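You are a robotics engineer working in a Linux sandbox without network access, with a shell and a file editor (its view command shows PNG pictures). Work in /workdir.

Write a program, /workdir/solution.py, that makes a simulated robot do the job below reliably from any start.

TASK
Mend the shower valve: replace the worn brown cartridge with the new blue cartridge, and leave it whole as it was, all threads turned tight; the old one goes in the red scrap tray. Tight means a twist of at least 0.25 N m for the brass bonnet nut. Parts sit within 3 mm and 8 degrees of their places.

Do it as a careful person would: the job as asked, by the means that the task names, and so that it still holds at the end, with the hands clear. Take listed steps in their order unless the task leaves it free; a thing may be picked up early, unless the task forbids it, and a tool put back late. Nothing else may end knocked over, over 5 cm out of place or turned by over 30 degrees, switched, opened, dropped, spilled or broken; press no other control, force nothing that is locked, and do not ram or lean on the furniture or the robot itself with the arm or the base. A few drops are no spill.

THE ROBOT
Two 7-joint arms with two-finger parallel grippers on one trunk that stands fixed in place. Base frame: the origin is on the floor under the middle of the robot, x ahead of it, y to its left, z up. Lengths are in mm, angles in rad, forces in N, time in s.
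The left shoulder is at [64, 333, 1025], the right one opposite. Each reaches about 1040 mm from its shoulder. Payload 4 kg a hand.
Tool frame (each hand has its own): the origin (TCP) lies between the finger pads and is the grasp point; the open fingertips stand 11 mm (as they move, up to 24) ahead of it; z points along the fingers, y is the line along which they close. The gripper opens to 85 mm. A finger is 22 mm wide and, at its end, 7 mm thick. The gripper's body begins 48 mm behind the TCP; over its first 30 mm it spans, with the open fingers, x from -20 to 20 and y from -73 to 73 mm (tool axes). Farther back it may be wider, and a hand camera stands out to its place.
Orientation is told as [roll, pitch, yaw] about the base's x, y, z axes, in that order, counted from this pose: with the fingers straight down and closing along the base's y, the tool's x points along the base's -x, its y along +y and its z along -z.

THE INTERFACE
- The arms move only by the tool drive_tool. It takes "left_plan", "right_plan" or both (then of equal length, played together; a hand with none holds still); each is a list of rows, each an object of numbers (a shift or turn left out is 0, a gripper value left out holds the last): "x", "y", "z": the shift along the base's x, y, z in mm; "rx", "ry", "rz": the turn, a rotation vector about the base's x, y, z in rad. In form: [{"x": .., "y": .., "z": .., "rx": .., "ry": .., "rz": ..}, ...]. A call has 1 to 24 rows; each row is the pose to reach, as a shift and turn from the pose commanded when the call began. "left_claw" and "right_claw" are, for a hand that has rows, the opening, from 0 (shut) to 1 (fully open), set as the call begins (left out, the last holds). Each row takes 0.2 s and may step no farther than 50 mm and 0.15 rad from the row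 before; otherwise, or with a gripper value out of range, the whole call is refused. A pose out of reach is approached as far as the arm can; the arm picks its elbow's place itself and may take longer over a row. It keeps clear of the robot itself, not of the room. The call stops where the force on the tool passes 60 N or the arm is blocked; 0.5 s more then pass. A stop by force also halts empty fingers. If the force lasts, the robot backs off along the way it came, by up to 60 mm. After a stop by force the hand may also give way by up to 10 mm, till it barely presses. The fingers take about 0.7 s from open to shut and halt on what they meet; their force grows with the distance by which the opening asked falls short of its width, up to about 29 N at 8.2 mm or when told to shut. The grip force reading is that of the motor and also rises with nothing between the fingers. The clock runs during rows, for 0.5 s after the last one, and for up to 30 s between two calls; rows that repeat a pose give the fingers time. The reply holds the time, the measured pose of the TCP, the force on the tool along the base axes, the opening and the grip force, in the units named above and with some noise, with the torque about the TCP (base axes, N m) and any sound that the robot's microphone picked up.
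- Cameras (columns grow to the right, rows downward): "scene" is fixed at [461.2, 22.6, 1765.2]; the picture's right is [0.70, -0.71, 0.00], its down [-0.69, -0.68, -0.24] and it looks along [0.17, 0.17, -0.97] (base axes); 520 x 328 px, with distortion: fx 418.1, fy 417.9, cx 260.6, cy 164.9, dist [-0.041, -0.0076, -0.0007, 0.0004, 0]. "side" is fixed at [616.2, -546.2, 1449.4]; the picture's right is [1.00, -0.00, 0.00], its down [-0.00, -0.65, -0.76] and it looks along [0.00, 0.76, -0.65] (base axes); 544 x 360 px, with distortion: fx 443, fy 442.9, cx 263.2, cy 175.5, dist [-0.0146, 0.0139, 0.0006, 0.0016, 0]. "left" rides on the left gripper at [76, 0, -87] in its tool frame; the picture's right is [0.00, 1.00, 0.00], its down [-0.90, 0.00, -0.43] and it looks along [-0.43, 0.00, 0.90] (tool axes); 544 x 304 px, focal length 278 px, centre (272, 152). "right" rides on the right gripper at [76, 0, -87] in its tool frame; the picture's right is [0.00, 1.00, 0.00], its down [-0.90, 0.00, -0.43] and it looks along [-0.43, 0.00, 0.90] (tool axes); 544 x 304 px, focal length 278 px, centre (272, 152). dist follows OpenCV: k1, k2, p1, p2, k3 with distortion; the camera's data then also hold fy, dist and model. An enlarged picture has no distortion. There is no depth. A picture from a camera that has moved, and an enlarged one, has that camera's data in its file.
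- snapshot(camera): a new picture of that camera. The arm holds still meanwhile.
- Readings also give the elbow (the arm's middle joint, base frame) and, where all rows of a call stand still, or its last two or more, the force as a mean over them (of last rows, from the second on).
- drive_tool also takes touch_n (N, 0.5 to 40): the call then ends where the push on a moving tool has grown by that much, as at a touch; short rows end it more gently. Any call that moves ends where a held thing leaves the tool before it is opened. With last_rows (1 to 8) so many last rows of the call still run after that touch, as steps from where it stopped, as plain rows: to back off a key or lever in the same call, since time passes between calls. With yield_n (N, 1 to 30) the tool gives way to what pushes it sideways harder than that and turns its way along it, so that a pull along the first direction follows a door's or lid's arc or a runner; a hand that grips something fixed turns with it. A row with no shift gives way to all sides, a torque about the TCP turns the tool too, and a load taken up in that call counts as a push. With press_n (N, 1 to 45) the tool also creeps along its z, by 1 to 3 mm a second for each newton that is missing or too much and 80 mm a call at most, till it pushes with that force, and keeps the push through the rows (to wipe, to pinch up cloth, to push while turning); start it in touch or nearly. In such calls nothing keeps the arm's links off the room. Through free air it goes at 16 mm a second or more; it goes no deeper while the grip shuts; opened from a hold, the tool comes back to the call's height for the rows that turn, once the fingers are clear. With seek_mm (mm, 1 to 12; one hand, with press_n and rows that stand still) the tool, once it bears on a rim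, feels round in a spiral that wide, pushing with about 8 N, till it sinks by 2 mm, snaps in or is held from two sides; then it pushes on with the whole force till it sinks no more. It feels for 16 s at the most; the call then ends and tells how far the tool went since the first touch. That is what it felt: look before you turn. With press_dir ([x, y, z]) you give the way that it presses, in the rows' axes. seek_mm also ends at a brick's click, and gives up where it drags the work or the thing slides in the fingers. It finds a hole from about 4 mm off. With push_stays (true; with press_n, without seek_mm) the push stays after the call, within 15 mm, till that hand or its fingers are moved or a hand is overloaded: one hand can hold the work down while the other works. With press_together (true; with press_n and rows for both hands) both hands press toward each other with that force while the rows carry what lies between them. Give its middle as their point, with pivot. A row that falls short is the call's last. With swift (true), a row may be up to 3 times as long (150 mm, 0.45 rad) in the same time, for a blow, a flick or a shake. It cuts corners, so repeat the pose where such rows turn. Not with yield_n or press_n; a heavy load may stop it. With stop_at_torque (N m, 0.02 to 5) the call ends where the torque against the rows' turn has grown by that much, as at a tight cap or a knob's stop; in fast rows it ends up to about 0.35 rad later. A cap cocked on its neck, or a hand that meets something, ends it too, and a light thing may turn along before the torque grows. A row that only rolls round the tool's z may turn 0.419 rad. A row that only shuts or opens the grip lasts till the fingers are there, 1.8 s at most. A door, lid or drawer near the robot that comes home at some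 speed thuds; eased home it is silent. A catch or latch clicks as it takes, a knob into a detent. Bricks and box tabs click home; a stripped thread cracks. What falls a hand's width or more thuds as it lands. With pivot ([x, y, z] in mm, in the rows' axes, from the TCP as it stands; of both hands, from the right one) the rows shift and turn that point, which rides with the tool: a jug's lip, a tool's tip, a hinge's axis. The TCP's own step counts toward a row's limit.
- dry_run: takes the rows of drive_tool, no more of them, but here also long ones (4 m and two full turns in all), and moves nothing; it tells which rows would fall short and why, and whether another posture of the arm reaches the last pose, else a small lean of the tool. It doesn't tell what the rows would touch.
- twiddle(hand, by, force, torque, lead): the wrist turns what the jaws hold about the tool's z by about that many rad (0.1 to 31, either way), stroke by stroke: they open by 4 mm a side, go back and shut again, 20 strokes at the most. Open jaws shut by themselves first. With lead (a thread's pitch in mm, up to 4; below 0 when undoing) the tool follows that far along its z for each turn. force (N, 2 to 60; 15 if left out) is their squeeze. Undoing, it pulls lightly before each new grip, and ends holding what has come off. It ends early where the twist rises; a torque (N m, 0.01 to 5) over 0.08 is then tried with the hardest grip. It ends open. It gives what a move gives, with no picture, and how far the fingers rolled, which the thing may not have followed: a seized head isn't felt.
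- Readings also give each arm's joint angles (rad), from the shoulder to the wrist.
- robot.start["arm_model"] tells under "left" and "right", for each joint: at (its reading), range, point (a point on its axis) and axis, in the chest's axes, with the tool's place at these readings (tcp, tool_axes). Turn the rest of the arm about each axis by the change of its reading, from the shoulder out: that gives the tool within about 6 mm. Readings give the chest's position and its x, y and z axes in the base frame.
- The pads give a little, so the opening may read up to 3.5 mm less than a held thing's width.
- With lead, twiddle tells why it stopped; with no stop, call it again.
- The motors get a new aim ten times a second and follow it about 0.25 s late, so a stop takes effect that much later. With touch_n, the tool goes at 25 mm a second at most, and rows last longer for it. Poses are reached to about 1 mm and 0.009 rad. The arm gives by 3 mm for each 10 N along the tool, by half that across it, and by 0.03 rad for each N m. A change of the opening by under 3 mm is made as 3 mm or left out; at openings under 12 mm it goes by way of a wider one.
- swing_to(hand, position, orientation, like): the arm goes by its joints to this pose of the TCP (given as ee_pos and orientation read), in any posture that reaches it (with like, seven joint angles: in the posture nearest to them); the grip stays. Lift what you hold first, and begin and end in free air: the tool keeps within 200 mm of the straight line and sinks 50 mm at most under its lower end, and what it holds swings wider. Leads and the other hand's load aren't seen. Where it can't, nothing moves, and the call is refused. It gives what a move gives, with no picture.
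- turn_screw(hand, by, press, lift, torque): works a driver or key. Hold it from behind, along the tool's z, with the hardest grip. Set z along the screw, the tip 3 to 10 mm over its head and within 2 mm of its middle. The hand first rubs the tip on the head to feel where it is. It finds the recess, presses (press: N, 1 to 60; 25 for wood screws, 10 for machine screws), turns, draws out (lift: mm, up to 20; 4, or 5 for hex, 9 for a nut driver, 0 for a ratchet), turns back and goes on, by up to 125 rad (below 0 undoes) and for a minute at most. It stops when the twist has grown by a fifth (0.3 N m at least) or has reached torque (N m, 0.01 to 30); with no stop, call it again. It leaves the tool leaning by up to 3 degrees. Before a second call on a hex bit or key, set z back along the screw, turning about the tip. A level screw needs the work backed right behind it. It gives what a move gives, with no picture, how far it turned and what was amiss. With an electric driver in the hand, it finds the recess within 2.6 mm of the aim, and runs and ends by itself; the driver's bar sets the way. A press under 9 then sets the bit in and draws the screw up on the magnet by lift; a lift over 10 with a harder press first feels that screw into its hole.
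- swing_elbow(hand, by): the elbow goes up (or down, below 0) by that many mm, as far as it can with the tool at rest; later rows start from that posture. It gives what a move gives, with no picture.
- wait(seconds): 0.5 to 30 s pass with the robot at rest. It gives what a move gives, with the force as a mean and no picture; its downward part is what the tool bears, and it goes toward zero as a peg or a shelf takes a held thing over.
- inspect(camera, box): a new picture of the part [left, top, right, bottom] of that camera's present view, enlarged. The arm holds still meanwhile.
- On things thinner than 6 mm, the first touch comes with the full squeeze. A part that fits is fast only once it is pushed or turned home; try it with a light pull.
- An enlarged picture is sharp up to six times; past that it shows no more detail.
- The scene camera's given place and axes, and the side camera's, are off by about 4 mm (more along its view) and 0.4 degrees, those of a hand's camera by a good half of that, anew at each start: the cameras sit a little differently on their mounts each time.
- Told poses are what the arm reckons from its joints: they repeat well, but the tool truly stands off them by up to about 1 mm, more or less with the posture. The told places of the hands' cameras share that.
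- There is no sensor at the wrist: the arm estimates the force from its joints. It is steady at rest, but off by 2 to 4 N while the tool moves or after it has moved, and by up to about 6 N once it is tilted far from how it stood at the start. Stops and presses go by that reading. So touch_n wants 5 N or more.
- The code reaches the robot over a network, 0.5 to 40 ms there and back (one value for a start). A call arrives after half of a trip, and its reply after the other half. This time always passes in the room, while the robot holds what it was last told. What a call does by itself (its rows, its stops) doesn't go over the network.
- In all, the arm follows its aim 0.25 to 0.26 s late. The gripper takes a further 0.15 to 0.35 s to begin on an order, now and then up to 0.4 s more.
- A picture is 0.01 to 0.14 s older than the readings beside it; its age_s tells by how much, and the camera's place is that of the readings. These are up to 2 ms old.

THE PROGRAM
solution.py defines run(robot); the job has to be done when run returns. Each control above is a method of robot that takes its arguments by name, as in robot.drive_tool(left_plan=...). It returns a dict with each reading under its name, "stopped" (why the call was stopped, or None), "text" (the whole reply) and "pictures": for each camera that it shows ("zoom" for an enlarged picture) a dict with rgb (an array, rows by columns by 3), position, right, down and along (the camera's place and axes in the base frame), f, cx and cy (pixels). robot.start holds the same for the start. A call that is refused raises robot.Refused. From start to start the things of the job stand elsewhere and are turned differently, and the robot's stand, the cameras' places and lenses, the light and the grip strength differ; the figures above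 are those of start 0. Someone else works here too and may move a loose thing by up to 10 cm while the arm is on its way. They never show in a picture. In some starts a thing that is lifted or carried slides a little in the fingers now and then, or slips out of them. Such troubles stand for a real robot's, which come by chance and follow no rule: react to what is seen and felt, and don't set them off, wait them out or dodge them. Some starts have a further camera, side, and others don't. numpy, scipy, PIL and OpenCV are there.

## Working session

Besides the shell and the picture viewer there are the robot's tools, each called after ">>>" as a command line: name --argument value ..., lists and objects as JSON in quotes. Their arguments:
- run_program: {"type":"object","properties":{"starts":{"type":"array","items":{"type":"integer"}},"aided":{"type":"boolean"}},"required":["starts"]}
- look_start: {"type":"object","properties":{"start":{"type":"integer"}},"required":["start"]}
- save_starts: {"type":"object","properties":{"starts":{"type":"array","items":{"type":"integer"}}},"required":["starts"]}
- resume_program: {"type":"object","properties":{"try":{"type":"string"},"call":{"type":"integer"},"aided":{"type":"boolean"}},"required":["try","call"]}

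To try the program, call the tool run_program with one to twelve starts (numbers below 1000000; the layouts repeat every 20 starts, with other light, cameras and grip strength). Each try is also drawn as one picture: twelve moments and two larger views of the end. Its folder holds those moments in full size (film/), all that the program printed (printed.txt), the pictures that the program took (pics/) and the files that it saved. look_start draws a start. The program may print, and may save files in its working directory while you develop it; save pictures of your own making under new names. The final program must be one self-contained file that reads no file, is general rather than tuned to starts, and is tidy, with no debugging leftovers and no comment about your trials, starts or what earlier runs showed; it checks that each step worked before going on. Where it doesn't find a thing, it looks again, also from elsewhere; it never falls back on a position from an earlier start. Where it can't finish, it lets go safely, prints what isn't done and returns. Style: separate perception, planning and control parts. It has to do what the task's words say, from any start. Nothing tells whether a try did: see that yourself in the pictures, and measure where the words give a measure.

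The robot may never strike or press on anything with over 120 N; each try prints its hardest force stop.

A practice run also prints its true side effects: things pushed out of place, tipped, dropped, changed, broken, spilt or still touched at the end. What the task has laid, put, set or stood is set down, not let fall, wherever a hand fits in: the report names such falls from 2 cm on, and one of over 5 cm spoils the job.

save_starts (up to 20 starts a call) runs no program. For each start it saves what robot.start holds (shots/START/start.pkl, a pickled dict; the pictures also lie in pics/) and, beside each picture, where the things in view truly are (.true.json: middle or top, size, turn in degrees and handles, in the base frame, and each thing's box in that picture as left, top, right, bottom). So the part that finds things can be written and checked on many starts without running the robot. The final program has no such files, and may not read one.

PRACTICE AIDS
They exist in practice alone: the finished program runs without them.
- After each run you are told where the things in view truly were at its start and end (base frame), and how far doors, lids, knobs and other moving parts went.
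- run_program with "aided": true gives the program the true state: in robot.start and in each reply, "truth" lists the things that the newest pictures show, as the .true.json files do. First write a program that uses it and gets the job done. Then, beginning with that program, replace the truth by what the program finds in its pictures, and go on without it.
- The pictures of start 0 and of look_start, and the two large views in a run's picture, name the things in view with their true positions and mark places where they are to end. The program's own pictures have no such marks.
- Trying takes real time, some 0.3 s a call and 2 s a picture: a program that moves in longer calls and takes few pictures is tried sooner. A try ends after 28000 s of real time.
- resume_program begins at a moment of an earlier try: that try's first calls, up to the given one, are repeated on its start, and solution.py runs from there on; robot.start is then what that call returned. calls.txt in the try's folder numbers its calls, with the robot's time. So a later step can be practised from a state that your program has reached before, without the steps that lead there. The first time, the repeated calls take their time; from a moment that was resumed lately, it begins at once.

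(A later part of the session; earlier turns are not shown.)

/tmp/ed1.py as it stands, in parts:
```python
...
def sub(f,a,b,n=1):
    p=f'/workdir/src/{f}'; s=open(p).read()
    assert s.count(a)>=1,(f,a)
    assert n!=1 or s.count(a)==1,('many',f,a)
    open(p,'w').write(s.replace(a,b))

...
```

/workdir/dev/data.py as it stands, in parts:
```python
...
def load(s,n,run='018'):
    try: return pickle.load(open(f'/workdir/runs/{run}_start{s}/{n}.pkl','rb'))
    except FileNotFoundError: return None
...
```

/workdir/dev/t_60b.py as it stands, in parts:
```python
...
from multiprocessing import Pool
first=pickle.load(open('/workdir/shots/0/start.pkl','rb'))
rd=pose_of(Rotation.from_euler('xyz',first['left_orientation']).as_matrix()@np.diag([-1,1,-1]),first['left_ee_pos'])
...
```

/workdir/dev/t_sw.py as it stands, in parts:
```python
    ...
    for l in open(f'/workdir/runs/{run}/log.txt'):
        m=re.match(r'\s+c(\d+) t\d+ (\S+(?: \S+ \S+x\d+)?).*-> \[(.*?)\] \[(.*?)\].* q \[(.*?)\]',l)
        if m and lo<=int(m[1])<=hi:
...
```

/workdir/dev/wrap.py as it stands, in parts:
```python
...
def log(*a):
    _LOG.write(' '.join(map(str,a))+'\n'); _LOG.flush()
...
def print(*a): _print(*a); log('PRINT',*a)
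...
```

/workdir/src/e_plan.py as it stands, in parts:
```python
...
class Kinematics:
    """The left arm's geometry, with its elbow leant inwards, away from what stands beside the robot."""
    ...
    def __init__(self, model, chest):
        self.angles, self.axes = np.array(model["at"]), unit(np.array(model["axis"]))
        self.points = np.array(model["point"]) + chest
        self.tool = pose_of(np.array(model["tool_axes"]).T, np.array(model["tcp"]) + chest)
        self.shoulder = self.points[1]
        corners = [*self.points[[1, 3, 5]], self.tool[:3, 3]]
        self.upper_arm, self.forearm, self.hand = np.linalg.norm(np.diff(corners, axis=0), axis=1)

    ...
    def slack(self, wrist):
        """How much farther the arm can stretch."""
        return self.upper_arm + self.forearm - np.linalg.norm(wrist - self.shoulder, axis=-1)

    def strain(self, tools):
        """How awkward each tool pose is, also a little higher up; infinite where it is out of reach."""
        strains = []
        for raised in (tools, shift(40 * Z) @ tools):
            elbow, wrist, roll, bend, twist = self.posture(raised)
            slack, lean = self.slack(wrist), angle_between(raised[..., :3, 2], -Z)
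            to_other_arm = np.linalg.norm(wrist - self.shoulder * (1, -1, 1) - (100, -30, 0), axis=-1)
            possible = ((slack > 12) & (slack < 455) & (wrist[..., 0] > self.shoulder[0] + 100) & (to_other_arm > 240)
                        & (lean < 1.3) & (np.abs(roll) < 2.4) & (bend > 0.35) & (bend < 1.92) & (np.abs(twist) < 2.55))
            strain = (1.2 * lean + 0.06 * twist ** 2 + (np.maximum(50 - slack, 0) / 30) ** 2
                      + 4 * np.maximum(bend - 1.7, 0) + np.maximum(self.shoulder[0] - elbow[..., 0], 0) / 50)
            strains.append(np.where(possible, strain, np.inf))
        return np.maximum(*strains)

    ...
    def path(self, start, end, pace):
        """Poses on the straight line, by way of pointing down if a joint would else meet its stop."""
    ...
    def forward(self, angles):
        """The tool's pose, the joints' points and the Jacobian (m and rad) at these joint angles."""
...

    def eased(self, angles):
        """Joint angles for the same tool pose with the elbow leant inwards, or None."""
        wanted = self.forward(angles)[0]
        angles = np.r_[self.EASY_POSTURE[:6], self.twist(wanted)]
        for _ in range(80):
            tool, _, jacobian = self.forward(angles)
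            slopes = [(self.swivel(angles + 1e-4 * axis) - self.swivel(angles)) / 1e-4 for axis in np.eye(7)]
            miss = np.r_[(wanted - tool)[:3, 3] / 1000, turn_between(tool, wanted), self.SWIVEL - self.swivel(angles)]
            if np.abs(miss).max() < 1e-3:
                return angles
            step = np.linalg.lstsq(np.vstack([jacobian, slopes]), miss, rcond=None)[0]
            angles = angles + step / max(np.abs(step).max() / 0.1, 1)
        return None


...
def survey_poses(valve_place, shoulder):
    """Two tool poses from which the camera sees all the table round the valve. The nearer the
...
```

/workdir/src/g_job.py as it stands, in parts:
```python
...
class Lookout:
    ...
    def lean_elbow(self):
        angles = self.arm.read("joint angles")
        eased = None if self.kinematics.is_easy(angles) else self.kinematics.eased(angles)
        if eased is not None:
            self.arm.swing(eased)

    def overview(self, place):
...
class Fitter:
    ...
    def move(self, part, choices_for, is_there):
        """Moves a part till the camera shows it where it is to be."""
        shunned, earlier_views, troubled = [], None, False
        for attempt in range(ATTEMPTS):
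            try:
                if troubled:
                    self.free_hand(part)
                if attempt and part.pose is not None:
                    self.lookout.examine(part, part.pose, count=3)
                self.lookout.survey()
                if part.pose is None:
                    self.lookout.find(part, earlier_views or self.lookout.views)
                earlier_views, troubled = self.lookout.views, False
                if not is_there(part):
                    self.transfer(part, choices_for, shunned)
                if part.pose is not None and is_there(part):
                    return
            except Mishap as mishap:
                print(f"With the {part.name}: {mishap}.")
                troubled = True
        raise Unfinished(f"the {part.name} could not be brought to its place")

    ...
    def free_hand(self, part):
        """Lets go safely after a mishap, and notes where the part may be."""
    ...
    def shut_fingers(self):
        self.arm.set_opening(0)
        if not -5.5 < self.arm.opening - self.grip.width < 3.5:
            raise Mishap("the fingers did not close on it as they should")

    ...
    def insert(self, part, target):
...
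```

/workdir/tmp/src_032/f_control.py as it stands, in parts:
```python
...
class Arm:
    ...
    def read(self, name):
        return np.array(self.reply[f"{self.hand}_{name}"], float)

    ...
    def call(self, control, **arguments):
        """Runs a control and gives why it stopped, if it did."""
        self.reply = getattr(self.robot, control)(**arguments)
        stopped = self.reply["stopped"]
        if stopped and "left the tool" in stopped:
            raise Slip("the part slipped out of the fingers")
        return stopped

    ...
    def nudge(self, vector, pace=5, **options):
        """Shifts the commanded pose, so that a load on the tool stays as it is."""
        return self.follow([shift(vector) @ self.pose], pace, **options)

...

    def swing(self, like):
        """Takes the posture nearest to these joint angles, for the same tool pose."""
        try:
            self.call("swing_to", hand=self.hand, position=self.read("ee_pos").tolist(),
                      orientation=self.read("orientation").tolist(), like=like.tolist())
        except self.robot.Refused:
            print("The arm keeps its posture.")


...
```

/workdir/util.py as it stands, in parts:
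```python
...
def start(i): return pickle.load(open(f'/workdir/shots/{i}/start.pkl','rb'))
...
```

```bash
cd /workdir && grep -n "blocked" runs/035_start28/log.txt | head -5 | cut -c1-330; N=$(grep -n "blocked" runs/035_start28/log.txt | head -1 | cut -d: -f1); sed -n "$((N-8)),$((N+25))p" runs/035_start28/log.txt | cut -c1-260
```

```text
121:      c118 t247 [21.1 37.8 25.6]x20  -> [709.4 281.5 836.7] [0.80 -0.26 -1.79] F [-0 -4 1] T 0.23 w 32.0 40.3 q [-0.3 0.8 -0.2 1.9 -2.2 0.4 0.8] stopped in row 19 (left hand): the arm was blocked (upper arm on something outside); the commanded pose is now the measured one
122:PRINT With the handle: the hand did not get through (stopped in row 19 (left hand): the arm was blocked (upper arm on something outside); the commanded pose is now the measured one).
  = fit_slid handle v[40] s0.76 [702.8 261.4 769.1] yaw 60.2 tilt 178.6 | err [-0.9 -1.8 -1.6] yaw -180 T.tilt 180 0.3s
      c114 t235 [17.6 -11.6 -21.5]x6 touch_n=10 -> [690.1 269.0 777.5] [0.03 0.79 2.64] F [-1 0 -0] T 0.04 w 54.0 0.0 q [0.1 0.9 0.3 1.9 -2.1 0.7 2.5] 
      c115 t237 [0.0 0.0 0.0]x1 claw=0 -> [690.7 269.2 776.7] [0.03 0.79 2.64] F [-0 -0 0] T 0.04 w 32.0 39.9 q [0.1 0.9 0.3 1.9 -2.1 0.7 2.5] 
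> lift c115 t237 handle
      c116 t238 [0.0 0.0 14.7]x4  -> [690.5 268.7 792.3] [0.03 0.79 2.64] F [0 -0 -2] T 0.02 w 32.0 40.0 q [0.1 0.9 0.3 1.9 -2.0 0.7 2.4] 
  = fit_held handle v[41] s0.74 [702.3 261.2 784.8] yaw 60.8 tilt 176.5 | err [-0.0 -2.2 -1.0] yaw -179 T.tilt 180 | held [4.7 -0.1 14.4] d [-0.1 -0.1 -0.4] [0.3 3.0 -0.7] Td [0.1 -1.9 -1.5] 4.0s
  = placing ('[725 313 755]', -120, 90)
> carry c117 t238 handle
      c118 t247 [21.1 37.8 25.6]x20  -> [709.4 281.5 836.7] [0.80 -0.26 -1.79] F [-0 -4 1] T 0.23 w 32.0 40.3 q [-0.3 0.8 -0.2 1.9 -2.2 0.4 0.8] stopped in row 19 (left hand): the arm was blocked (upper arm on something outside); the commanded pose is now the 
PRINT With the handle: the hand did not get through (stopped in row 19 (left hand): the arm was blocked (upper arm on something outside); the commanded pose is now the measured one).
> free_hand c118 t247 handle
> put_aside c118 t247 handle
  = placing ('[565 292 802]', -176, 109)
> carry c118 t247 handle
      c119 t250 [-155.0 12.1 -8.8]x11  -> [554.6 299.9 825.7] [0.80 -0.26 -1.78] F [-0 -0 -1] T -0.05 w 32.0 39.8 q [-0.3 0.7 -0.0 2.4 -2.4 0.8 1.1] 
  = fit_held handle v[42] s0.80 [565.0 298.9 814.1] yaw -175.3 tilt 107.7 | err [0.0 -2.2 -0.1] yaw -121 T.tilt 108 | held [4.7 -0.0 14.4] d [0.1 0.0 -0.0] [0.3 -1.4 -0.8] Td [1.5 0.2 -1.2] 3.7s
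      c121 t255 [0.0 0.0 -98.9]x20 touch_n=6 -> [554.3 299.6 814.8] [0.80 -0.26 -1.78] F [-1 -0 -0] T 0.08 w 32.0 39.4 q [-0.2 0.7 0.0 2.4 -2.4 0.8 1.2] stopped in row 4 (left hand): the force on the tool changed by as much as was asked; the commanded pose now
      c122 t256 [0.0 0.0 0.0]x1 claw=0.64 -> [554.3 299.6 814.9] [0.80 -0.26 -1.78] F [-1 -1 1] T 0.07 w 54.0 0.0 q [-0.2 0.7 0.0 2.4 -2.4 0.8 1.2] 
      c123 t258 [-20.3 9.9 20.6]x5  -> [533.8 310.0 835.9] [0.80 -0.26 -1.78] F [-0 -1 -0] T 0.06 w 54.0 0.0 q [-0.3 0.7 0.0 2.4 -2.3 0.8 1.1] 
      c124 t262 [16.7 -25.6 19.5]x18 claw=1 -> [551.2 283.6 855.5] [-0.01 -0.00 -3.14] F [-1 2 1] T 0.14 w 85.2 0.2 q [0.3 0.6 0.3 1.6 -0.2 0.9 0.1] 
      c126 t264 swing_to  -> [551.5 283.2 855.0] [-0.01 -0.00 -3.14] F [0 0 0] T 0.07 w 85.2 0.0 q [0.6 0.8 0.8 1.6 -0.6 1.0 0.4] 
      c127 t268 [-21.8 3.7 -2.2]x20 claw=1 -> [530.0 287.7 853.3] [0.12 -0.21 -0.66] F [1 -1 1] T 0.06 w 85.2 0.0 q [0.9 0.9 1.3 2.0 -1.2 1.0 -1.5] 
      c128 t269 [-1.4 -0.6 -0.6]x2 claw=1 -> [527.6 286.7 852.6] [0.10 -0.23 -0.53] F [-1 1 0] T -0.05 w 85.2 0.2 q [0.9 0.9 1.4 2.0 -1.2 1.0 -1.6] 
      c130 t272 [21.1 -0.6 2.8]x10 claw=1 -> [548.8 286.1 855.5] [0.00 -0.00 -1.57] F [-0 -0 1] T 0.08 w 85.2 0.0 q [0.7 0.9 1.2 1.7 -0.9 1.2 -0.9] 
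  = fit_near handle v[43, 44, 45] s0.14 [560.6 291.0 797.4] yaw -161.7 tilt 107.9 | err [-2.7 14.5 18.5] yaw -152 T.tilt 180 1.0s
      c132 t276 [34.8 -246.1 271.5]x14 claw=1 -> [584.0 39.9 1127.3] [-0.00 0.45 -3.14] F [1 -0 1] T 0.09 w 85.2 0.1 q [1.2 0.6 1.1 1.2 -0.4 1.2 -0.2] 
      c134 t279 [21.2 170.1 -4.6]x8 claw=1 -> [605.1 209.8 1122.3] [0.00 0.20 3.14] F [1 -0 -1] T 0.02 w 85.2 0.2 q [0.7 0.6 1.0 1.1 -0.5 1.5 0.1] 
    tray True [606 -103] [46, 47]
> find c135 t279 handle
  = leads [576 257 755] [711 269 755] [738 305 755] [531 260 755]
      c136 t281 [-5.6 48.1 -246.2]x9 claw=1 -> [599.6 258.6 876.2] [0.00 -0.00 -3.14] F [1 1 -0] T 0.16 w 85.2 0.1 q [0.6 0.8 0.9 1.4 -0.6 1.2 0.3] 
      c138 t284 [-11.7 19.4 -0.1]x10 claw=1 -> [587.7 277.4 876.0] [-0.00 0.00 -2.10] F [0 1 2] T 0.11 w 85.2 0.0 q [0.7 0.9 1.1 1.5 -0.8 1.3 -0.5] 
  = fit_lying handle v[48, 49] s0.72 [580.3 252.2 769.0] yaw 170.7 tilt 179.5 | err [0.8 -1.1 -1.3] yaw -179 T.tilt 180 2.5s
      c140 t288 [-34.4 -18.6 -45.9]x6 claw=1 -> [553.3 259.0 830.7] [-0.01 0.00 -2.61] F [1 -0 0] T 0.24 w 85.2 0.2 q [0.7 0.9 1.0 1.6 -0.8 1.1 -0.0] 
```

```bash
cd /workdir && grep -n "PRINT" runs/035_start28/log.txt | cut -c1-200; N=$(grep -n "fell short\|fell short" runs/035_start28/log.txt | head -1 | cut -d: -f1); sed -n "$((N-14)),$((N+16))p" runs/035_start28/log.txt | cut -c1-300
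```

```text
54:PRINT With the handle: dropped.
122:PRINT With the handle: the hand did not get through (stopped in row 19 (left hand): the arm was blocked (upper arm on something outside); the commanded pose is now the measured one).
200:PRINT With the handle: the hand did not get through (it fell short).
205:PRINT With the handle: the hand did not get through (it fell short).
210:PRINT With the handle: the hand did not get through (it fell short).
215:PRINT With the handle: the hand did not get through (it fell short).
220:PRINT With the handle: the hand did not get through (it fell short).
225:PRINT With the handle: the hand did not get through (it fell short).
230:PRINT With the handle: the hand did not get through (it fell short).
235:PRINT With the handle: the hand did not get through (it fell short).
240:PRINT With the handle: the hand did not get through (it fell short).
245:PRINT With the handle: the hand did not get through (it fell short).
246:PRINT Stopped: the handle could not be brought to its place. Not done: take off the handle; take off the trim plate; take off the sleeve; take off the bonnet nut; put the old cartridge in the tray
      c176 t371 [0.0 0.0 14.4]x4  -> [536.1 238.4 776.6] [0.01 1.07 -2.09] F [-1 0 -0] T -0.07 w 14.0 40.4 q [1.5 1.6 1.4 1.8 -0.6 0.8 -1.3] 
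  = fit_held handle v[63] s0.64 [573.7 303.4 783.6] yaw -119.6 tilt 179.0 | err [0.6 0.3 -0.9] yaw -180 T.tilt 180 | held [42.9 -0.5 62.7] d [0.0 -0.5 0.2] [0.2 -0.6 -0.6] Td [0.7 -0.5 -0.9] 1.6s
  = placing ('[562 288 752]', -150, 49)
> carry c177 t371 handle
      c178 t377 [-9.2 19.4 39.4]x20  -> [526.7 257.5 815.2] [-1.18 -0.60 2.03] F [-1 -1 -1] T 0.0 w 14.0 39.2 q [1.6 1.5 1.1 2.1 0.4 0.1 0.0] 
      c179 t380 [-3.6 8.5 11.9]x9  -> [522.8 266.1 827.2] [0.04 -1.24 0.49] F [-1 1 -0] T -0.12 w 14.0 40.4 q [1.7 1.7 1.3 2.3 0.8 -0.3 0.5] 
  = fit_held handle v[64] s0.60 [562.7 288.7 765.9] yaw -149.7 tilt 47.8 | err [0.5 -0.5 -0.5] yaw 0 T.tilt 48 | held [42.8 -0.6 63.3] d [-0.1 -0.1 0.5] [0.1 -0.6 0.0] Td [-0.4 0.6 -0.1] 1.6s
> set_down c180 t380 handle
      c181 t382 [0.4 -0.1 -3.5]x2 touch_n=8 -> [522.9 266.2 824.5] [0.04 -1.23 0.49] F [-1 0 1] T -0.1 w 14.0 39.8 q [1.7 1.7 1.3 2.3 0.8 -0.3 0.5] 
      c182 t384 [0.0 0.0 -12.0]x4 touch_n=6 -> [523.4 266.2 813.4] [0.04 -1.23 0.49] F [-3 1 4] T -0.21 w 14.0 40.6 q [1.7 1.8 1.3 2.3 0.8 -0.3 0.5] 
      c183 t385 [0.0 0.0 -12.0]x7 touch_n=6 -> [522.6 266.1 813.0] [0.03 -1.24 0.50] F [-1 -1 2] T 0.0 w 14.0 39.6 q [1.7 1.8 1.3 2.3 0.8 -0.3 0.5] stopped in row 4 (left hand): the force on the tool changed by as much as was asked; the commanded pose now lies on the row's line, as far along as th
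      c184 t386 [0.0 0.0 0.0]x1 claw=0.25 -> [523.4 266.3 812.4] [0.04 -1.22 0.49] F [-2 1 2] T -0.32 w 21.2 0.1 q [1.7 1.8 1.3 2.3 0.8 -0.3 0.5] 
      c185 t388 [-23.0 -13.6 9.7]x4  -> [500.2 252.1 821.9] [0.04 -1.22 0.49] F [-1 -1 2] T -0.08 w 21.2 0.1 q [1.7 1.7 1.3 2.3 0.8 -0.2 0.5] 
      c186 t390 [13.6 8.8 3.7]x20 claw=1 -> [503.2 253.1 827.3] [0.46 -1.12 -0.18] F [-2 0 1] T -0.14 w 85.2 0.1 q [1.7 1.8 1.4 2.5 0.5 -0.7 1.2] 
PRINT With the handle: the hand did not get through (it fell short).
> free_hand c186 t390 handle
      c187 t390 [0.0 0.0 0.0]x1 claw=1 -> [503.2 253.2 827.2] [0.46 -1.12 -0.18] F [-2 0 1] T -0.14 w 85.2 0.1 q [1.7 1.8 1.4 2.5 0.5 -0.7 1.2] 
      c188 t395 [-39.3 -13.1 17.5]x10 touch_n=20 -> [481.9 246.3 838.2] [0.46 -1.12 -0.17] F [-1 -1 1] T 0.04 w 85.2 0.1 q [0.7 1.0 -0.2 2.5 -1.1 -1.5 3.1] 
      c189 t396 [51.3 27.2 -7.4]x20 claw=1 -> [481.8 246.1 838.0] [0.46 -1.12 -0.17] F [-1 -1 1] T -0.01 w 85.2 0.1 q [0.7 1.0 -0.2 2.5 -1.1 -1.5 3.1] 
PRINT With the handle: the hand did not get through (it fell short).
> free_hand c189 t396 handle
      c190 t397 [0.0 0.0 0.0]x1 claw=1 -> [481.9 246.1 838.1] [0.46 -1.12 -0.17] F [-1 -1 1] T 0.02 w 85.2 0.0 q [0.7 1.0 -0.2 2.5 -1.1 -1.5 3.1] 
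      c191 t398 [-39.3 -13.3 17.5]x10 touch_n=20 -> [478.7 245.0 841.7] [0.45 -1.13 -0.16] F [-1 -1 1] T 0.11 w 85.2 0.0 q [0.7 1.0 -0.2 2.5 -1.1 -1.5 3.1] 
      c192 t398 [54.5 28.5 -10.9]x20 claw=1 -> [478.8 244.9 841.8] [0.45 -1.13 -0.16] F [-0 -1 1] T 0.06 w 85.2 0.0 q [0.7 1.0 -0.2 2.5 -1.1 -1.5 3.0] 
PRINT With the handle: the hand did not get through (it fell short).
> free_hand c192 t398 handle
      c193 t399 [0.0 0.0 0.0]x1 claw=1 -> [478.8 244.9 841.8] [0.45 -1.13 -0.16] F [-0 -1 1] T 0.07 w 85.2 0.0 q [0.7 1.0 -0.2 2.5 -1.1 -1.5 3.0] 
      c194 t400 [-39.3 -13.7 17.2]x10 touch_n=20 -> [476.2 242.3 845.8] [0.43 -1.13 -0.13] F [-0 -1 -0] T 0.06 w 85.2 0.0 q [0.7 1.0 -0.2 2.5 -1.1 -1.5 3.1] 
      c195 t401 [57.0 31.2 -15.0]x20 claw=1 -> [476.2 242.3 845.8] [0.43 -1.13 -0.13] F [-0 -1 -0] T 0.06 w 85.2 0.0 q [0.7 1.0 -0.2 2.5 -1.1 -1.5 3.1] 
PRINT With the handle: the hand did not get through (it fell short).
> free_hand c195 t401 handle
```

```bash
cd /workdir && cp -r src tmp/src_035 && python3 - <<'EOF'
exec(open('/tmp/ed1.py').read())
sub('f_control.py','''    def swing(self, like):
        """Takes the posture nearest to these joint angles, for the same tool pose."""
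        try:
            self.call("swing_to", hand=self.hand, position=self.read("ee_pos").tolist(),
                      orientation=self.read("orientation").tolist(), like=like.tolist())
''','''    def swing(self, pose, like):
        """Goes by the joints to a tool pose, in the posture nearest to these joint angles."""
        orientation = Rotation.from_matrix(pose[:3, :3] @ np.diag([-1, 1, -1])).as_euler("xyz")
        try:
            self.call("swing_to", hand=self.hand, position=(pose[:3, 3] - self.bias).tolist(),
                      orientation=orientation.tolist(), like=like.tolist())
''')
sub('g_job.py','''            self.arm.swing(eased)
''','''            self.arm.swing(self.arm.pose, eased)

    def untangle(self):
        """Frees an arm whose wrist has flipped over or met its stop, with the empty hand well up."""
        if self.kinematics.is_tangled(self.arm.read("joint angles")):
            self.arm.nudge(200 * Z - 60 * Y, pace=20, touch_n=20)
            pose = survey_poses(self.bench.valve[:3, 3], self.kinematics.shoulder)[0]
            self.arm.swing(pose, self.kinematics.EASY_POSTURE)
''')
sub('g_job.py','''                    self.free_hand(part)
                if attempt''','''                    self.free_hand(part)
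                    self.lookout.untangle()
                if attempt''')
sub('e_plan.py','''    def eased(self, angles):''','''    def is_tangled(self, angles):
        return angles[5] < 0.1 or abs(angles[6]) > 2.9

    def eased(self, angles):''')
sub('g_job.py','-5.5 < self.arm.opening','-6.5 < self.arm.opening')
EOF
python3 build.py wrap drop; cat dev/mkresume.py | head -40
```

```text
1848 lines; long: []
# python3 mkresume.py RUN NEARVIEW "action:index ..."   -> dev/resume.py
from rb import *
run,n,todo=sys.argv[1],int(sys.argv[2]),sys.argv[3]
b,part,P,vs=bench_at(run,n,[k for k in range(n,0,-1) if vw(run,k).focus<300][:2])
st=pickle.load(open(f"/workdir/shots/{int(run.split('start')[1])%20}/start.pkl",'rb'))
J=lambda x: x.tolist() if isinstance(x,np.ndarray) else {k:J(v) for k,v in x.items()} if isinstance(x,dict) else x
S=dict(model=J(st['arm_model']['left']),chest=J(np.array(st['chest position'])),error=J(vw(run,n).d['error']),valve=J(b.valve),poses=[J(p.pose) for p in b.parts])
open('/workdir/dev/resume.py','w').write(f'''# ---- development: go on from a saved state
_ST={S!r}
def _run(robot):
    robot.start=dict(robot.drive_tool(left_plan=[dict(x=0)])); robot.start['pictures']=robot.snapshot(camera='left')['pictures']
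    arm=Arm(robot,'left'); parts=make_parts(); lookout=Lookout(arm,Kinematics(_ST['model'],np.array(_ST['chest'])),parts)
    lookout.camera.error=np.array(_ST['error']); lookout.bench=Bench(np.array(_ST['valve']),parts)
    for p,q in zip(parts,_ST['poses']): p.pose=None if q is None else np.array(q)
    lookout.planner=Planner(lookout.kinematics,lookout.bench,lookout.camera.mount)
    arm.nudge(np.array([0,0,max(1000-arm.pose[2,3],0)]),pace=30); lookout.survey()
    if parts[5].pose is None: lookout.find(parts[5],lookout.views)
    f=Fitter(arm,lookout,parts[3])
    for a in {todo.split()!r}: getattr(f,a.split(':')[0])(parts[int(a.split(':')[1])])
    print('done')
''')
L=open(f'/workdir/runs/{run}/log.txt').read(); i=L.index(f'{n}] s'); print(re.findall(r' c(\d+) t',L[:i])[-1])
```

>>> run_program --starts '[20,27,28,22,26,30]' --aided true

```text
start 20: the program ran to its end; ended at 1409 s after 682 calls; force stops 0; side effects: none; picture: runs/036_start20/film.png
truly, at the start (base frame, mm): new blue cartridge middle [757.0, 282.0, 783.0], turned -133.0 degrees; chrome sleeve middle [645.0, 160.0, 833.0], turned -90.0 degrees; round trim plate middle [645.0, 160.0, 824.0], turned -90.0 degrees; lever handle middle [615.0, 160.0, 872.0], turned -90.0 degrees; shower scrap top [584.0, -41.0, 744.0], turned -97.0 degrees; red scrap tray middle [584.0, -41.0, 754.0], turned -97.0 degrees
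truly, at the end (base frame, mm): new blue cartridge middle [644.0, 160.0, 837.0], turned -91.0 degrees; chrome sleeve middle [646.0, 160.0, 833.0], turned -90.0 degrees; round trim plate middle [645.0, 160.0, 824.0], turned 39.0 degrees; lever handle middle [616.0, 160.0, 872.0], turned -91.0 degrees; worn brown cartridge middle [587.0, -43.0, 787.0], turned -121.0 degrees; shower scrap top [584.0, -41.0, 744.0], turned -97.0 degrees; red scrap tray middle [584.0, -41.0, 754.0], turned -97.0 degrees; valve leaflet middle [973.0, 99.0, 873.0], turned -75.0 degrees
With the handle: dropped.
With the trim plate: dropped.
With the bonnet nut: dropped.
With the new cartridge: dropped.
With the handle: it is no longer where it was.
The valve is mended.

start 27: the program ran to its end; ended at 1563 s after 760 calls; force stops 0; side effects: none; picture: runs/036_start27/film.png
truly, at the start (base frame, mm): new blue cartridge middle [707.0, 416.0, 783.0], turned -127.0 degrees; chrome sleeve middle [645.0, 210.0, 833.0], turned -90.0 degrees; round trim plate middle [645.0, 210.0, 824.0], turned -90.0 degrees; lever handle middle [615.0, 210.0, 872.0], turned -90.0 degrees; shower scrap top [664.0, -19.0, 744.0], turned -121.0 degrees
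truly, at the end (base frame, mm): new blue cartridge middle [643.0, 210.0, 837.0], turned -90.0 degrees; chrome sleeve middle [645.0, 210.0, 833.0], turned -90.0 degrees; round trim plate middle [646.0, 210.0, 824.0], turned 68.0 degrees; lever handle middle [615.0, 210.0, 872.0], turned -90.0 degrees; worn brown cartridge middle [651.0, -51.0, 756.0], turned 1.0 degrees; shower scrap top [645.0, -48.0, 744.0], turned -122.0 degrees; red scrap tray middle [645.0, -48.0, 754.0], turned -122.0 degrees; valve leaflet middle [953.0, 89.0, 873.0], turned -70.0 degrees
With the trim plate: dropped.
With the sleeve: dropped.
With the bonnet nut: dropped.
With the old cartridge: dropped.
With the new cartridge: dropped.
The valve is mended.

start 28: the program ran to its end; ended at 1432 s after 643 calls; force stops 0; side effects: none; picture: runs/036_start28/film.png
truly, at the start (base frame, mm): new blue cartridge middle [748.0, 127.0, 783.0], turned 91.0 degrees; chrome sleeve middle [645.0, 110.0, 833.0], turned -90.0 degrees; round trim plate middle [645.0, 110.0, 824.0], turned -90.0 degrees; lever handle middle [615.0, 110.0, 872.0], turned -90.0 degrees; shower scrap top [604.0, -102.0, 744.0], turned -113.0 degrees; red scrap tray middle [604.0, -102.0, 754.0], turned -113.0 degrees; yellow patch cord middle [535.0, -361.0, 743.0]
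truly, at the end (base frame, mm): new blue cartridge middle [644.0, 110.0, 837.0], turned -91.0 degrees; chrome sleeve middle [645.0, 110.0, 833.0], turned -90.0 degrees; round trim plate middle [645.0, 110.0, 824.0], turned 41.0 degrees; lever handle middle [616.0, 110.0, 872.0], turned -91.0 degrees; worn brown cartridge middle [610.0, -72.0, 787.0], turned -116.0 degrees; shower scrap top [604.0, -102.0, 744.0], turned -113.0 degrees; red scrap tray middle [604.0, -102.0, 754.0], turned -113.0 degrees; valve leaflet middle [912.0, 201.0, 873.0], turned -87.0 degrees
With the handle: dropped.
With the handle: the hand did not get through (it fell short).
With the trim plate: dropped.
With the old cartridge: dropped.
With the new cartridge: dropped.
The valve is mended.

start 22: the program ran to its end; ended at 215 s after 133 calls; force stops 0; side effects: none; picture: runs/036_start22/film.png
truly, at the start (base frame, mm): new blue cartridge middle [770.0, 185.0, 783.0], turned -131.0 degrees; chrome sleeve middle [645.0, 160.0, 833.0], turned -90.0 degrees; round trim plate middle [645.0, 160.0, 824.0], turned -90.0 degrees; lever handle middle [615.0, 160.0, 872.0], turned -90.0 degrees; shower scrap top [620.0, -45.0, 744.0], turned -84.0 degrees; red scrap tray middle [620.0, -45.0, 754.0], turned -84.0 degrees; yellow patch cord middle [535.0, -311.0, 743.0]
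truly, at the end (base frame, mm): new blue cartridge middle [770.0, 185.0, 783.0], turned -131.0 degrees; chrome sleeve middle [645.0, 160.0, 833.0], turned -90.0 degrees; round trim plate middle [645.0, 160.0, 824.0], turned -90.0 degrees; lever handle middle [539.0, 345.0, 750.0], turned -136.0 degrees; worn brown cartridge middle [643.0, 160.0, 837.0], turned -90.0 degrees; shower scrap top [620.0, -45.0, 744.0], turned -84.0 degrees; red scrap tray middle [620.0, -45.0, 754.0], turned -84.0 degrees; valve leaflet middle [921.0, 165.0, 873.0], turned -95.0 degrees
With the handle: dropped.
With the handle: the hand did not get through (it fell short).
With the handle: the hand did not get through (it fell short).
With the handle: the hand did not get through (it fell short).
With the handle: the hand did not get through (it fell short).
With the handle: the hand did not get through (it fell short).
With the handle: the hand did not get through (it fell short).
With the handle: the hand did not get through (it fell short).
With the handle: the hand did not get through (it fell short).
With the handle: the hand did not get through (it fell short).
With the handle: the hand did not get through (it fell short).
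With the handle: the hand did not get through (it fell short).
With the handle: the hand did not get through (it fell short).
With the handle: the hand did not get through (it fell short).
Stopped: the handle could not be brought to its place. Not done: take off the handle; take off the trim plate; take off the sleeve; take off the bonnet nut; put the old cartridge in the tray; fit the new cartridge; fit the bonnet nut; fit the sleeve; fit the trim plate; fit the handle.

start 26: the program ran to its end; ended at 1199 s after 585 calls; force stops 0; side effects: none; picture: runs/036_start26/film.png
truly, at the start (base frame, mm): new blue cartridge middle [504.0, 342.0, 783.0], turned -63.0 degrees; chrome sleeve middle [445.0, 210.0, 833.0], turned -90.0 degrees; round trim plate middle [445.0, 210.0, 824.0], turned -90.0 degrees; lever handle middle [415.0, 210.0, 872.0], turned -90.0 degrees; shower scrap top [467.0, -33.0, 744.0], turned -72.0 degrees; red scrap tray middle [467.0, -33.0, 754.0], turned -72.0 degrees
truly, at the end (base frame, mm): new blue cartridge middle [444.0, 210.0, 837.0], turned -91.0 degrees; chrome sleeve middle [445.0, 210.0, 833.0], turned -92.0 degrees; round trim plate middle [446.0, 210.0, 824.0], turned -90.0 degrees; lever handle middle [416.0, 210.0, 872.0], turned -91.0 degrees; worn brown cartridge middle [467.0, -30.0, 787.0], turned 148.0 degrees; shower scrap top [467.0, -34.0, 744.0], turned -72.0 degrees; red scrap tray middle [467.0, -34.0, 754.0], turned -72.0 degrees; valve leaflet middle [744.0, 213.0, 873.0], turned -74.0 degrees; yellow plug middle [311.0, -383.0, 746.0], turned -180.0 degrees; yellow plug middle [359.0, -383.0, 746.0], turned 180.0 degrees; red plug middle [406.0, -383.0, 746.0],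 turned -180.0 degrees; red plug middle [454.0, -383.0, 746.0], turned 180.0 degrees; yellow patch cord middle [335.0, -261.0, 743.0]
With the sleeve: dropped.
With the bonnet nut: dropped.
With the old cartridge: dropped.
With the old cartridge: it lies too awkwardly in the hand.
With the old cartridge: the fingers did not close on it as they should.
With the new cartridge: dropped.
The valve is mended.

start 30: the program ran to its end; ended at 943 s after 469 calls; force stops 0; side effects: shower cartridge on the floor; picture: runs/036_start30/film.png
truly, at the start (base frame, mm): new blue cartridge middle [438.0, 102.0, 783.0], turned -58.0 degrees; chrome sleeve middle [545.0, 110.0, 833.0], turned -90.0 degrees; round trim plate middle [545.0, 110.0, 824.0], turned -90.0 degrees; lever handle middle [515.0, 110.0, 872.0], turned -90.0 degrees; shower scrap top [576.0, -128.0, 744.0], turned -102.0 degrees; red scrap tray middle [576.0, -128.0, 754.0], turned -102.0 degrees
truly, at the end (base frame, mm): new blue cartridge middle [29.0, 357.0, 11.0], turned 62.0 degrees; chrome sleeve middle [482.0, 274.0, 763.0], turned -58.0 degrees; round trim plate middle [618.0, 291.0, 750.0], turned -63.0 degrees; lever handle middle [648.0, -15.0, 755.0], turned -157.0 degrees; brass bonnet nut middle [672.0, 177.0, 754.0], turned 150.0 degrees; worn brown cartridge middle [561.0, -125.0, 787.0], turned -90.0 degrees; shower scrap top [576.0, -128.0, 744.0], turned -102.0 degrees; yellow plug middle [411.0, -483.0, 746.0], turned -180.0 degrees; yellow patch cord middle [435.0, -361.0, 743.0]; yellow plug middle [459.0, -483.0, 746.0], turned 180.0 degrees
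With the handle: dropped.
With the handle: the part slipped out of the fingers.
With the trim plate: dropped.
With the sleeve: dropped.
With the bonnet nut: dropped.
With the new cartridge: dropped.
Stopped: the new cartridge was not found. Not done: fit the new cartridge; fit the bonnet nut; fit the sleeve; fit the trim plate; fit the handle.
```

```bash
cd /workdir && N=$(grep -n "fell short" runs/036_start22/log.txt | head -1 | cut -d: -f1); sed -n "$((N-16)),$((N+14))p" runs/036_start22/log.txt | cut -c1-280; echo ....; tail -8 runs/036_start22/log.txt | cut -c1-250; echo; N=$(grep -n "fell short" runs/036_start28/log.txt | head -1 | cut -d: -f1); sed -n "$((N-4)),$((N+9))p" runs/036_start28/log.txt | cut -c1-250
```

```text
      c84 t163 [0.6 2.9 -37.4]x7 touch_n=10 -> [563.6 308.8 768.2] [-0.01 0.07 -2.07] F [0 0 0] T 0.16 w 28.8 0.2 q [0.5 0.9 0.8 1.7 -0.7 0.8 -0.5] 
      c85 t165 [0.0 0.0 0.0]x1 claw=0 -> [563.6 308.8 768.3] [-0.01 0.07 -2.07] F [0 0 0] T 0.17 w 10.0 30.5 q [0.5 0.9 0.8 1.7 -0.7 0.8 -0.5] 
> lift c85 t165 handle
      c86 t166 [0.0 0.0 14.2]x4  -> [564.0 308.5 783.1] [-0.01 0.07 -2.07] F [0 0 -2] T -0.25 w 10.0 30.8 q [0.6 0.9 0.8 1.7 -0.7 0.9 -0.6] 
  = fit_held handle v[31] s0.56 [599.3 325.6 769.5] yaw -119.9 tilt 89.0 | err [-1.2 0.0 1.0] yaw 87 T.tilt 90 | held [31.6 22.9 15.2] d [-0.5 0.7 0.8] [0.3 -0.7 1.3] Td [0.3 1.2 1.4] 1.5s
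  = placing ('[569 323 749]', 115, 34)
> carry c87 t166 handle
      c88 t172 [-4.4 24.1 23.5]x20  -> [558.8 332.9 805.6] [-0.20 -0.72 0.25] F [0 1 -1] T -0.27 w 10.0 31.2 q [0.5 0.8 0.8 2.4 -2.5 0.9 -1.0] 
      c89 t176 [-0.5 7.0 -5.3]x14  -> [559.2 339.9 800.8] [-1.11 -0.38 2.00] F [-1 -0 0] T -0.1 w 10.0 31.0 q [1.3 1.5 1.2 2.3 -3.0 0.4 -2.9] 
  = fit_held handle v[32] s0.65 [569.0 322.0 763.9] yaw 110.2 tilt 35.1 | err [0.0 -2.1 1.1] yaw -13 T.tilt 34 | held [31.9 22.7 13.6] d [0.3 -0.2 -1.6] [0.0 4.3 0.9] Td [-0.7 0.5 2.1] 1.6s
> set_down c90 t176 handle
      c91 t179 [-1.7 -0.7 -4.8]x2 touch_n=8 -> [557.4 339.1 796.1] [-1.14 -0.39 2.08] F [0 -0 -1] T 0.02 w 10.0 30.6 q [1.4 1.6 1.2 2.2 -3.1 0.2 -3.0] 
      c92 t180 [0.0 0.0 -12.0]x4 touch_n=6 -> [557.2 339.4 785.9] [-1.15 -0.38 2.08] F [-0 1 1] T 0.2 w 10.0 30.7 q [1.4 1.6 1.1 2.2 -3.1 0.3 -3.0] stopped in row 4 (left hand): the force on the tool changed by as much as was asked; the commanded pose now lies on the row's line, 
      c93 t181 [0.0 0.0 0.0]x1 claw=0.34 -> [557.2 339.5 785.8] [-1.15 -0.38 2.08] F [-0 1 1] T 0.21 w 29.5 0.6 q [1.4 1.6 1.1 2.2 -3.1 0.3 -3.0] 
      c94 t183 [-27.4 -22.0 14.5]x5  -> [529.9 317.6 800.3] [-1.15 -0.38 2.08] F [-1 0 0] T -0.23 w 29.5 0.1 q [1.5 1.6 1.1 2.3 -3.1 0.2 -3.0] 
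      c95 t184 [9.0 13.8 12.5]x20 claw=1 -> [531.3 320.2 826.4] [-0.96 -0.62 1.58] F [0 2 1] T -0.24 w 85.2 0.1 q [1.3 1.6 1.3 2.5 -2.8 0.9 -2.7] 
PRINT With the handle: the hand did not get through (it fell short).
> free_hand c95 t184 handle
      c96 t185 [0.0 0.0 0.0]x1 claw=1 -> [531.3 320.1 826.3] [-0.96 -0.62 1.58] F [0 2 1] T -0.26 w 85.2 0.1 q [1.3 1.6 1.3 2.5 -2.8 0.9 -2.7] 
      c97 t186 [-36.9 -15.1 20.9]x10 touch_n=20 -> [529.4 317.7 827.6] [-0.97 -0.62 1.58] F [-0 1 1] T -0.25 w 85.2 0.1 q [1.3 1.4 1.2 2.5 -3.1 0.8 -2.4] 
      c98 t187 [22.4 33.3 3.0]x20 claw=1 -> [530.9 317.1 827.4] [-0.95 -0.64 1.56] F [-0 2 1] T -0.34 w 85.2 0.1 q [1.3 1.4 1.2 2.5 -3.1 0.8 -2.3] 
PRINT With the handle: the hand did not get through (it fell short).
> free_hand c98 t187 handle
      c99 t188 [0.0 0.0 0.0]x1 claw=1 -> [530.8 317.0 827.6] [-0.95 -0.64 1.56] F [-1 2 1] T -0.39 w 85.2 0.1 q [1.3 1.4 1.2 2.5 -3.1 0.8 -2.3] 
      c100 t189 [-36.7 -15.2 21.1]x10 touch_n=20 -> [528.3 314.6 829.5] [-0.95 -0.64 1.56] F [-1 1 1] T -0.34 w 85.2 0.0 q [1.3 1.4 1.2 2.5 -3.1 0.8 -2.3] 
      c101 t189 [23.5 36.4 1.1]x20 claw=1 -> [529.3 313.9 829.6] [-0.93 -0.64 1.53] F [-1 0 1] T -0.11 w 85.2 0.0 q [1.3 1.4 1.2 2.5 -3.0 0.8 -2.3] 
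PRINT With the handle: the hand did not get through (it fell short).
> free_hand c101 t189 handle
      c102 t190 [0.0 0.0 0.0]x1 claw=1 -> [529.4 313.9 829.6] [-0.93 -0.64 1.53] F [-1 1 1] T -0.13 w 85.2 0.0 q [1.3 1.4 1.2 2.5 -3.0 0.8 -2.3] 
      c103 t191 [-36.7 -14.7 21.5]x10 touch_n=20 -> [527.2 311.7 831.1] [-0.93 -0.65 1.54] F [-1 1 1] T -0.28 w 85.2 0.1 q [1.3 1.4 1.2 2.5 -3.0 0.8 -2.3] 
      c104 t192 [24.6 39.3 -0.5]x20 claw=1 -> [528.6 311.0 831.3] [-0.91 -0.65 1.51] F [0 0 1] T -0.18 w 85.2 0.1 q [1.3 1.3 1.2 2.5 -3.0 0.8 -2.3] 
....
      c130 t213 [-35.6 -13.1 24.3]x10 touch_n=20 -> [516.5 286.2 851.0] [-0.75 -0.74 1.30] F [-1 0 -0] T -0.17 w 85.2 0.1 q [1.3 1.1 1.1 2.5 -3.1 0.7 -1.9] 
      c131 t213 [18.1 32.5 -10.2]x20 claw=1 -> [517.6 286.1 850.7] [-0.72 -0.74 1.26] F [-0 0 1] T -0.01 w 85.2 0.0 q [1.3 1.1 1.1 2.5 -3.1 0.7 -1.8] 
PRINT With the handle: the hand did not get through (it fell short).
PRINT Stopped: the handle could not be brought to its place. Not done: take off the handle; take off the trim plate; take off the sleeve; take off the bonnet nut; put the old cartridge in the tray; fit the new cartridge; fit the bonnet nut; fit the s
> free_hand c131 t213 handle
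      c132 t214 [0.0 0.0 0.0]x1 claw=1 -> [517.7 286.0 850.8] [-0.72 -0.74 1.26] F [-0 1 1] T -0.04 w 85.2 0.2 q [1.3 1.1 1.1 2.5 -3.1 0.7 -1.8] 
      c133 t215 [-35.3 -12.5 24.9]x10 touch_n=20 -> [515.0 283.2 853.1] [-0.72 -0.74 1.26] F [-1 0 1] T -0.08 w 85.2 0.0 q [1.3 1.1 1.1 2.5 -3.1 0.6 -1.8] 
END 133 215.0

      c122 t247 [0.0 0.0 -12.0]x7 touch_n=6 -> [520.9 264.8 814.1] [-0.02 -1.23 0.54] F [-1 0 3] T -0.09 w 14.0 39.8 q [1.7 1.8 1.4 2.3 0.9 -0.4 0.4] stopped in row 4 (left hand): the force on the tool changed by as much as was asked; the commanded p
      c123 t248 [0.0 0.0 0.0]x1 claw=0.25 -> [521.5 265.3 813.3] [-0.01 -1.22 0.53] F [-1 0 2] T -0.11 w 21.2 0.1 q [1.7 1.8 1.4 2.3 0.9 -0.4 0.4] 
      c124 t249 [-23.1 -13.3 9.8]x4  -> [497.9 252.0 823.0] [-0.01 -1.22 0.53] F [-1 1 2] T -0.26 w 21.2 0.0 q [1.8 1.7 1.3 2.4 0.9 -0.3 0.4] 
      c125 t251 [14.3 8.6 3.4]x20 claw=1 -> [501.6 252.7 824.5] [0.42 -1.12 -0.14] F [-2 -0 2] T -0.02 w 84.8 0.1 q [1.7 1.8 1.4 2.5 0.6 -0.7 1.0] 
PRINT With the handle: the hand did not get through (it fell short).
> free_hand c125 t251 handle
      c126 t252 [0.0 0.0 0.0]x1 claw=1 -> [501.6 252.8 824.6] [0.42 -1.12 -0.14] F [-2 -0 2] T -0.04 w 84.8 0.0 q [1.7 1.8 1.4 2.5 0.6 -0.7 1.0] 
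      c127 t257 [-39.2 -13.0 17.8]x10 touch_n=20 -> [479.8 245.5 836.1] [0.42 -1.13 -0.13] F [-1 0 -1] T -0.09 w 84.8 0.1 q [0.6 1.1 -0.3 2.5 -1.1 -1.6 3.1] 
      c128 t259 [0.0 -60.0 200.0]x12 touch_n=20 -> [480.5 239.5 855.7] [0.33 -1.14 -0.03] F [-2 -0 1] T -0.18 w 84.8 0.0 q [0.7 1.0 -0.2 2.5 -1.1 -1.5 3.1] 
      c129 t269 swing_to  -> [583.5 39.9 1127.5] [0.00 0.45 -3.14] F [-0 -1 0] T 0.08 w 84.8 0.0 q [1.2 0.5 1.0 1.2 -0.3 1.2 -0.3] 
      c130 t272 [-50.3 232.2 -296.3]x12 claw=1 -> [532.9 272.1 830.2] [0.00 -0.01 -2.62] F [0 -0 1] T 0.15 w 84.8 0.0 q [0.6 0.8 0.8 1.7 -0.7 0.9 -0.1] 
      c132 t275 [-19.9 3.3 -1.5]x10 claw=1 -> [513.1 275.9 828.9] [0.25 -0.03 -1.57] F [2 1 1] T 0.07 w 84.8 0.1 q [0.8 0.7 0.9 2.1 -1.1 0.7 -0.7] 
      c134 t279 [18.7 -6.0 2.2]x20 claw=1 -> [532.1 270.1 831.8] [-0.01 0.01 2.22] F [-0 0 -0] T -0.03 w 84.8 0.1 q [0.4 0.7 0.4 1.7 -0.4 0.8 1.1] 
      c135 t280 [0.7 -0.5 -0.6]x2 claw=1 -> [533.2 268.4 831.1] [-0.00 -0.00 2.10] F [0 -1 3] T 0.05 w 84.8 0.1 q [0.4 0.7 0.4 1.7 -0.3 0.8 1.2] 
```

```bash
cd /workdir && python3 - <<'EOF'
import pickle,numpy as np,sys
st=pickle.load(open('shots/0/start.pkl','rb'))
m=st['arm_model']['left']; print(m['range'])
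exec(open('/tmp/ed1.py').read())
sub('e_plan.py','''        return angles[5] < 0.1 or abs(angles[6]) > 2.9
''','''        """Whether the wrist has flipped over, or a joint stands at its stop."""
        return angles[5] < 0.1 or np.abs(self.ranges - angles[:, None]).min() < 0.15
''')
sub('e_plan.py','''        self.points = np.array(model["point"]) + chest
''','''        self.points, self.ranges = np.array(model["point"]) + chest, np.array(model["range"])
''')
sub('e_plan.py','''            strain = (1.2 * lean + 0.06 * twist ** 2 + (np.maximum(50 - slack, 0) / 30) ** 2
                      + 4 * np.maximum(bend - 1.7, 0) + np.maximum(self.shoulder[0] - elbow[..., 0], 0) / 50)
''','''            strain = (1.2 * lean + 0.06 * twist ** 2 + (np.maximum(50 - slack, 0) / 30) ** 2
                      + np.maximum(slack - 400, 0) / 25 + 4 * np.maximum(bend - 1.7, 0)
                      + np.maximum(self.shoulder[0] - elbow[..., 0], 0) / 50)
''')
sub('g_job.py','''"""Frees an arm whose wrist has flipped over or met its stop, with the empty hand well up."""''','''"""Raises the empty hand and swings the arm out of a posture in which it cannot follow rows."""''')
sys.path.insert(0,'src')
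from e_plan import *
k=Kinematics(m,np.array(st['chest position'])); print(k.upper_arm,k.forearm,k.hand)
# joint extremes in the nominal unaided logs
import re,glob
Q=[]
for f in glob.glob('runs/027_*/log.txt'):
    Q+=[list(map(float,x.split())) for x in re.findall(r' q \[(.*?)\]',open(f).read())[8:]]
Q=np.array(Q); print(len(Q),Q.min(0),Q.max(0))
print('max slack nominal',max(k.slack(k.forward(q)[1][5]) for q in Q[::3]))
EOF
python3 build.py wrap drop
```

```text
[[-3.05433, 3.05433], [-2.19911, 2.19911], [-3.05433, 3.05433], [0.03491, 2.53073], [-3.05433, 3.05433], [-2.04204, 2.04204], [-3.05433, 3.05433]]
420.8717857020117 314.4075221746452 309.50066235793423
3332 [ 0.   0.1 -0.4  0.6 -2.3  0.4 -2.4] [1.6 1.4 1.9 2.4 0.3 1.7 2.3]
max slack nominal 445.7497021794336
1850 lines; long: []
```

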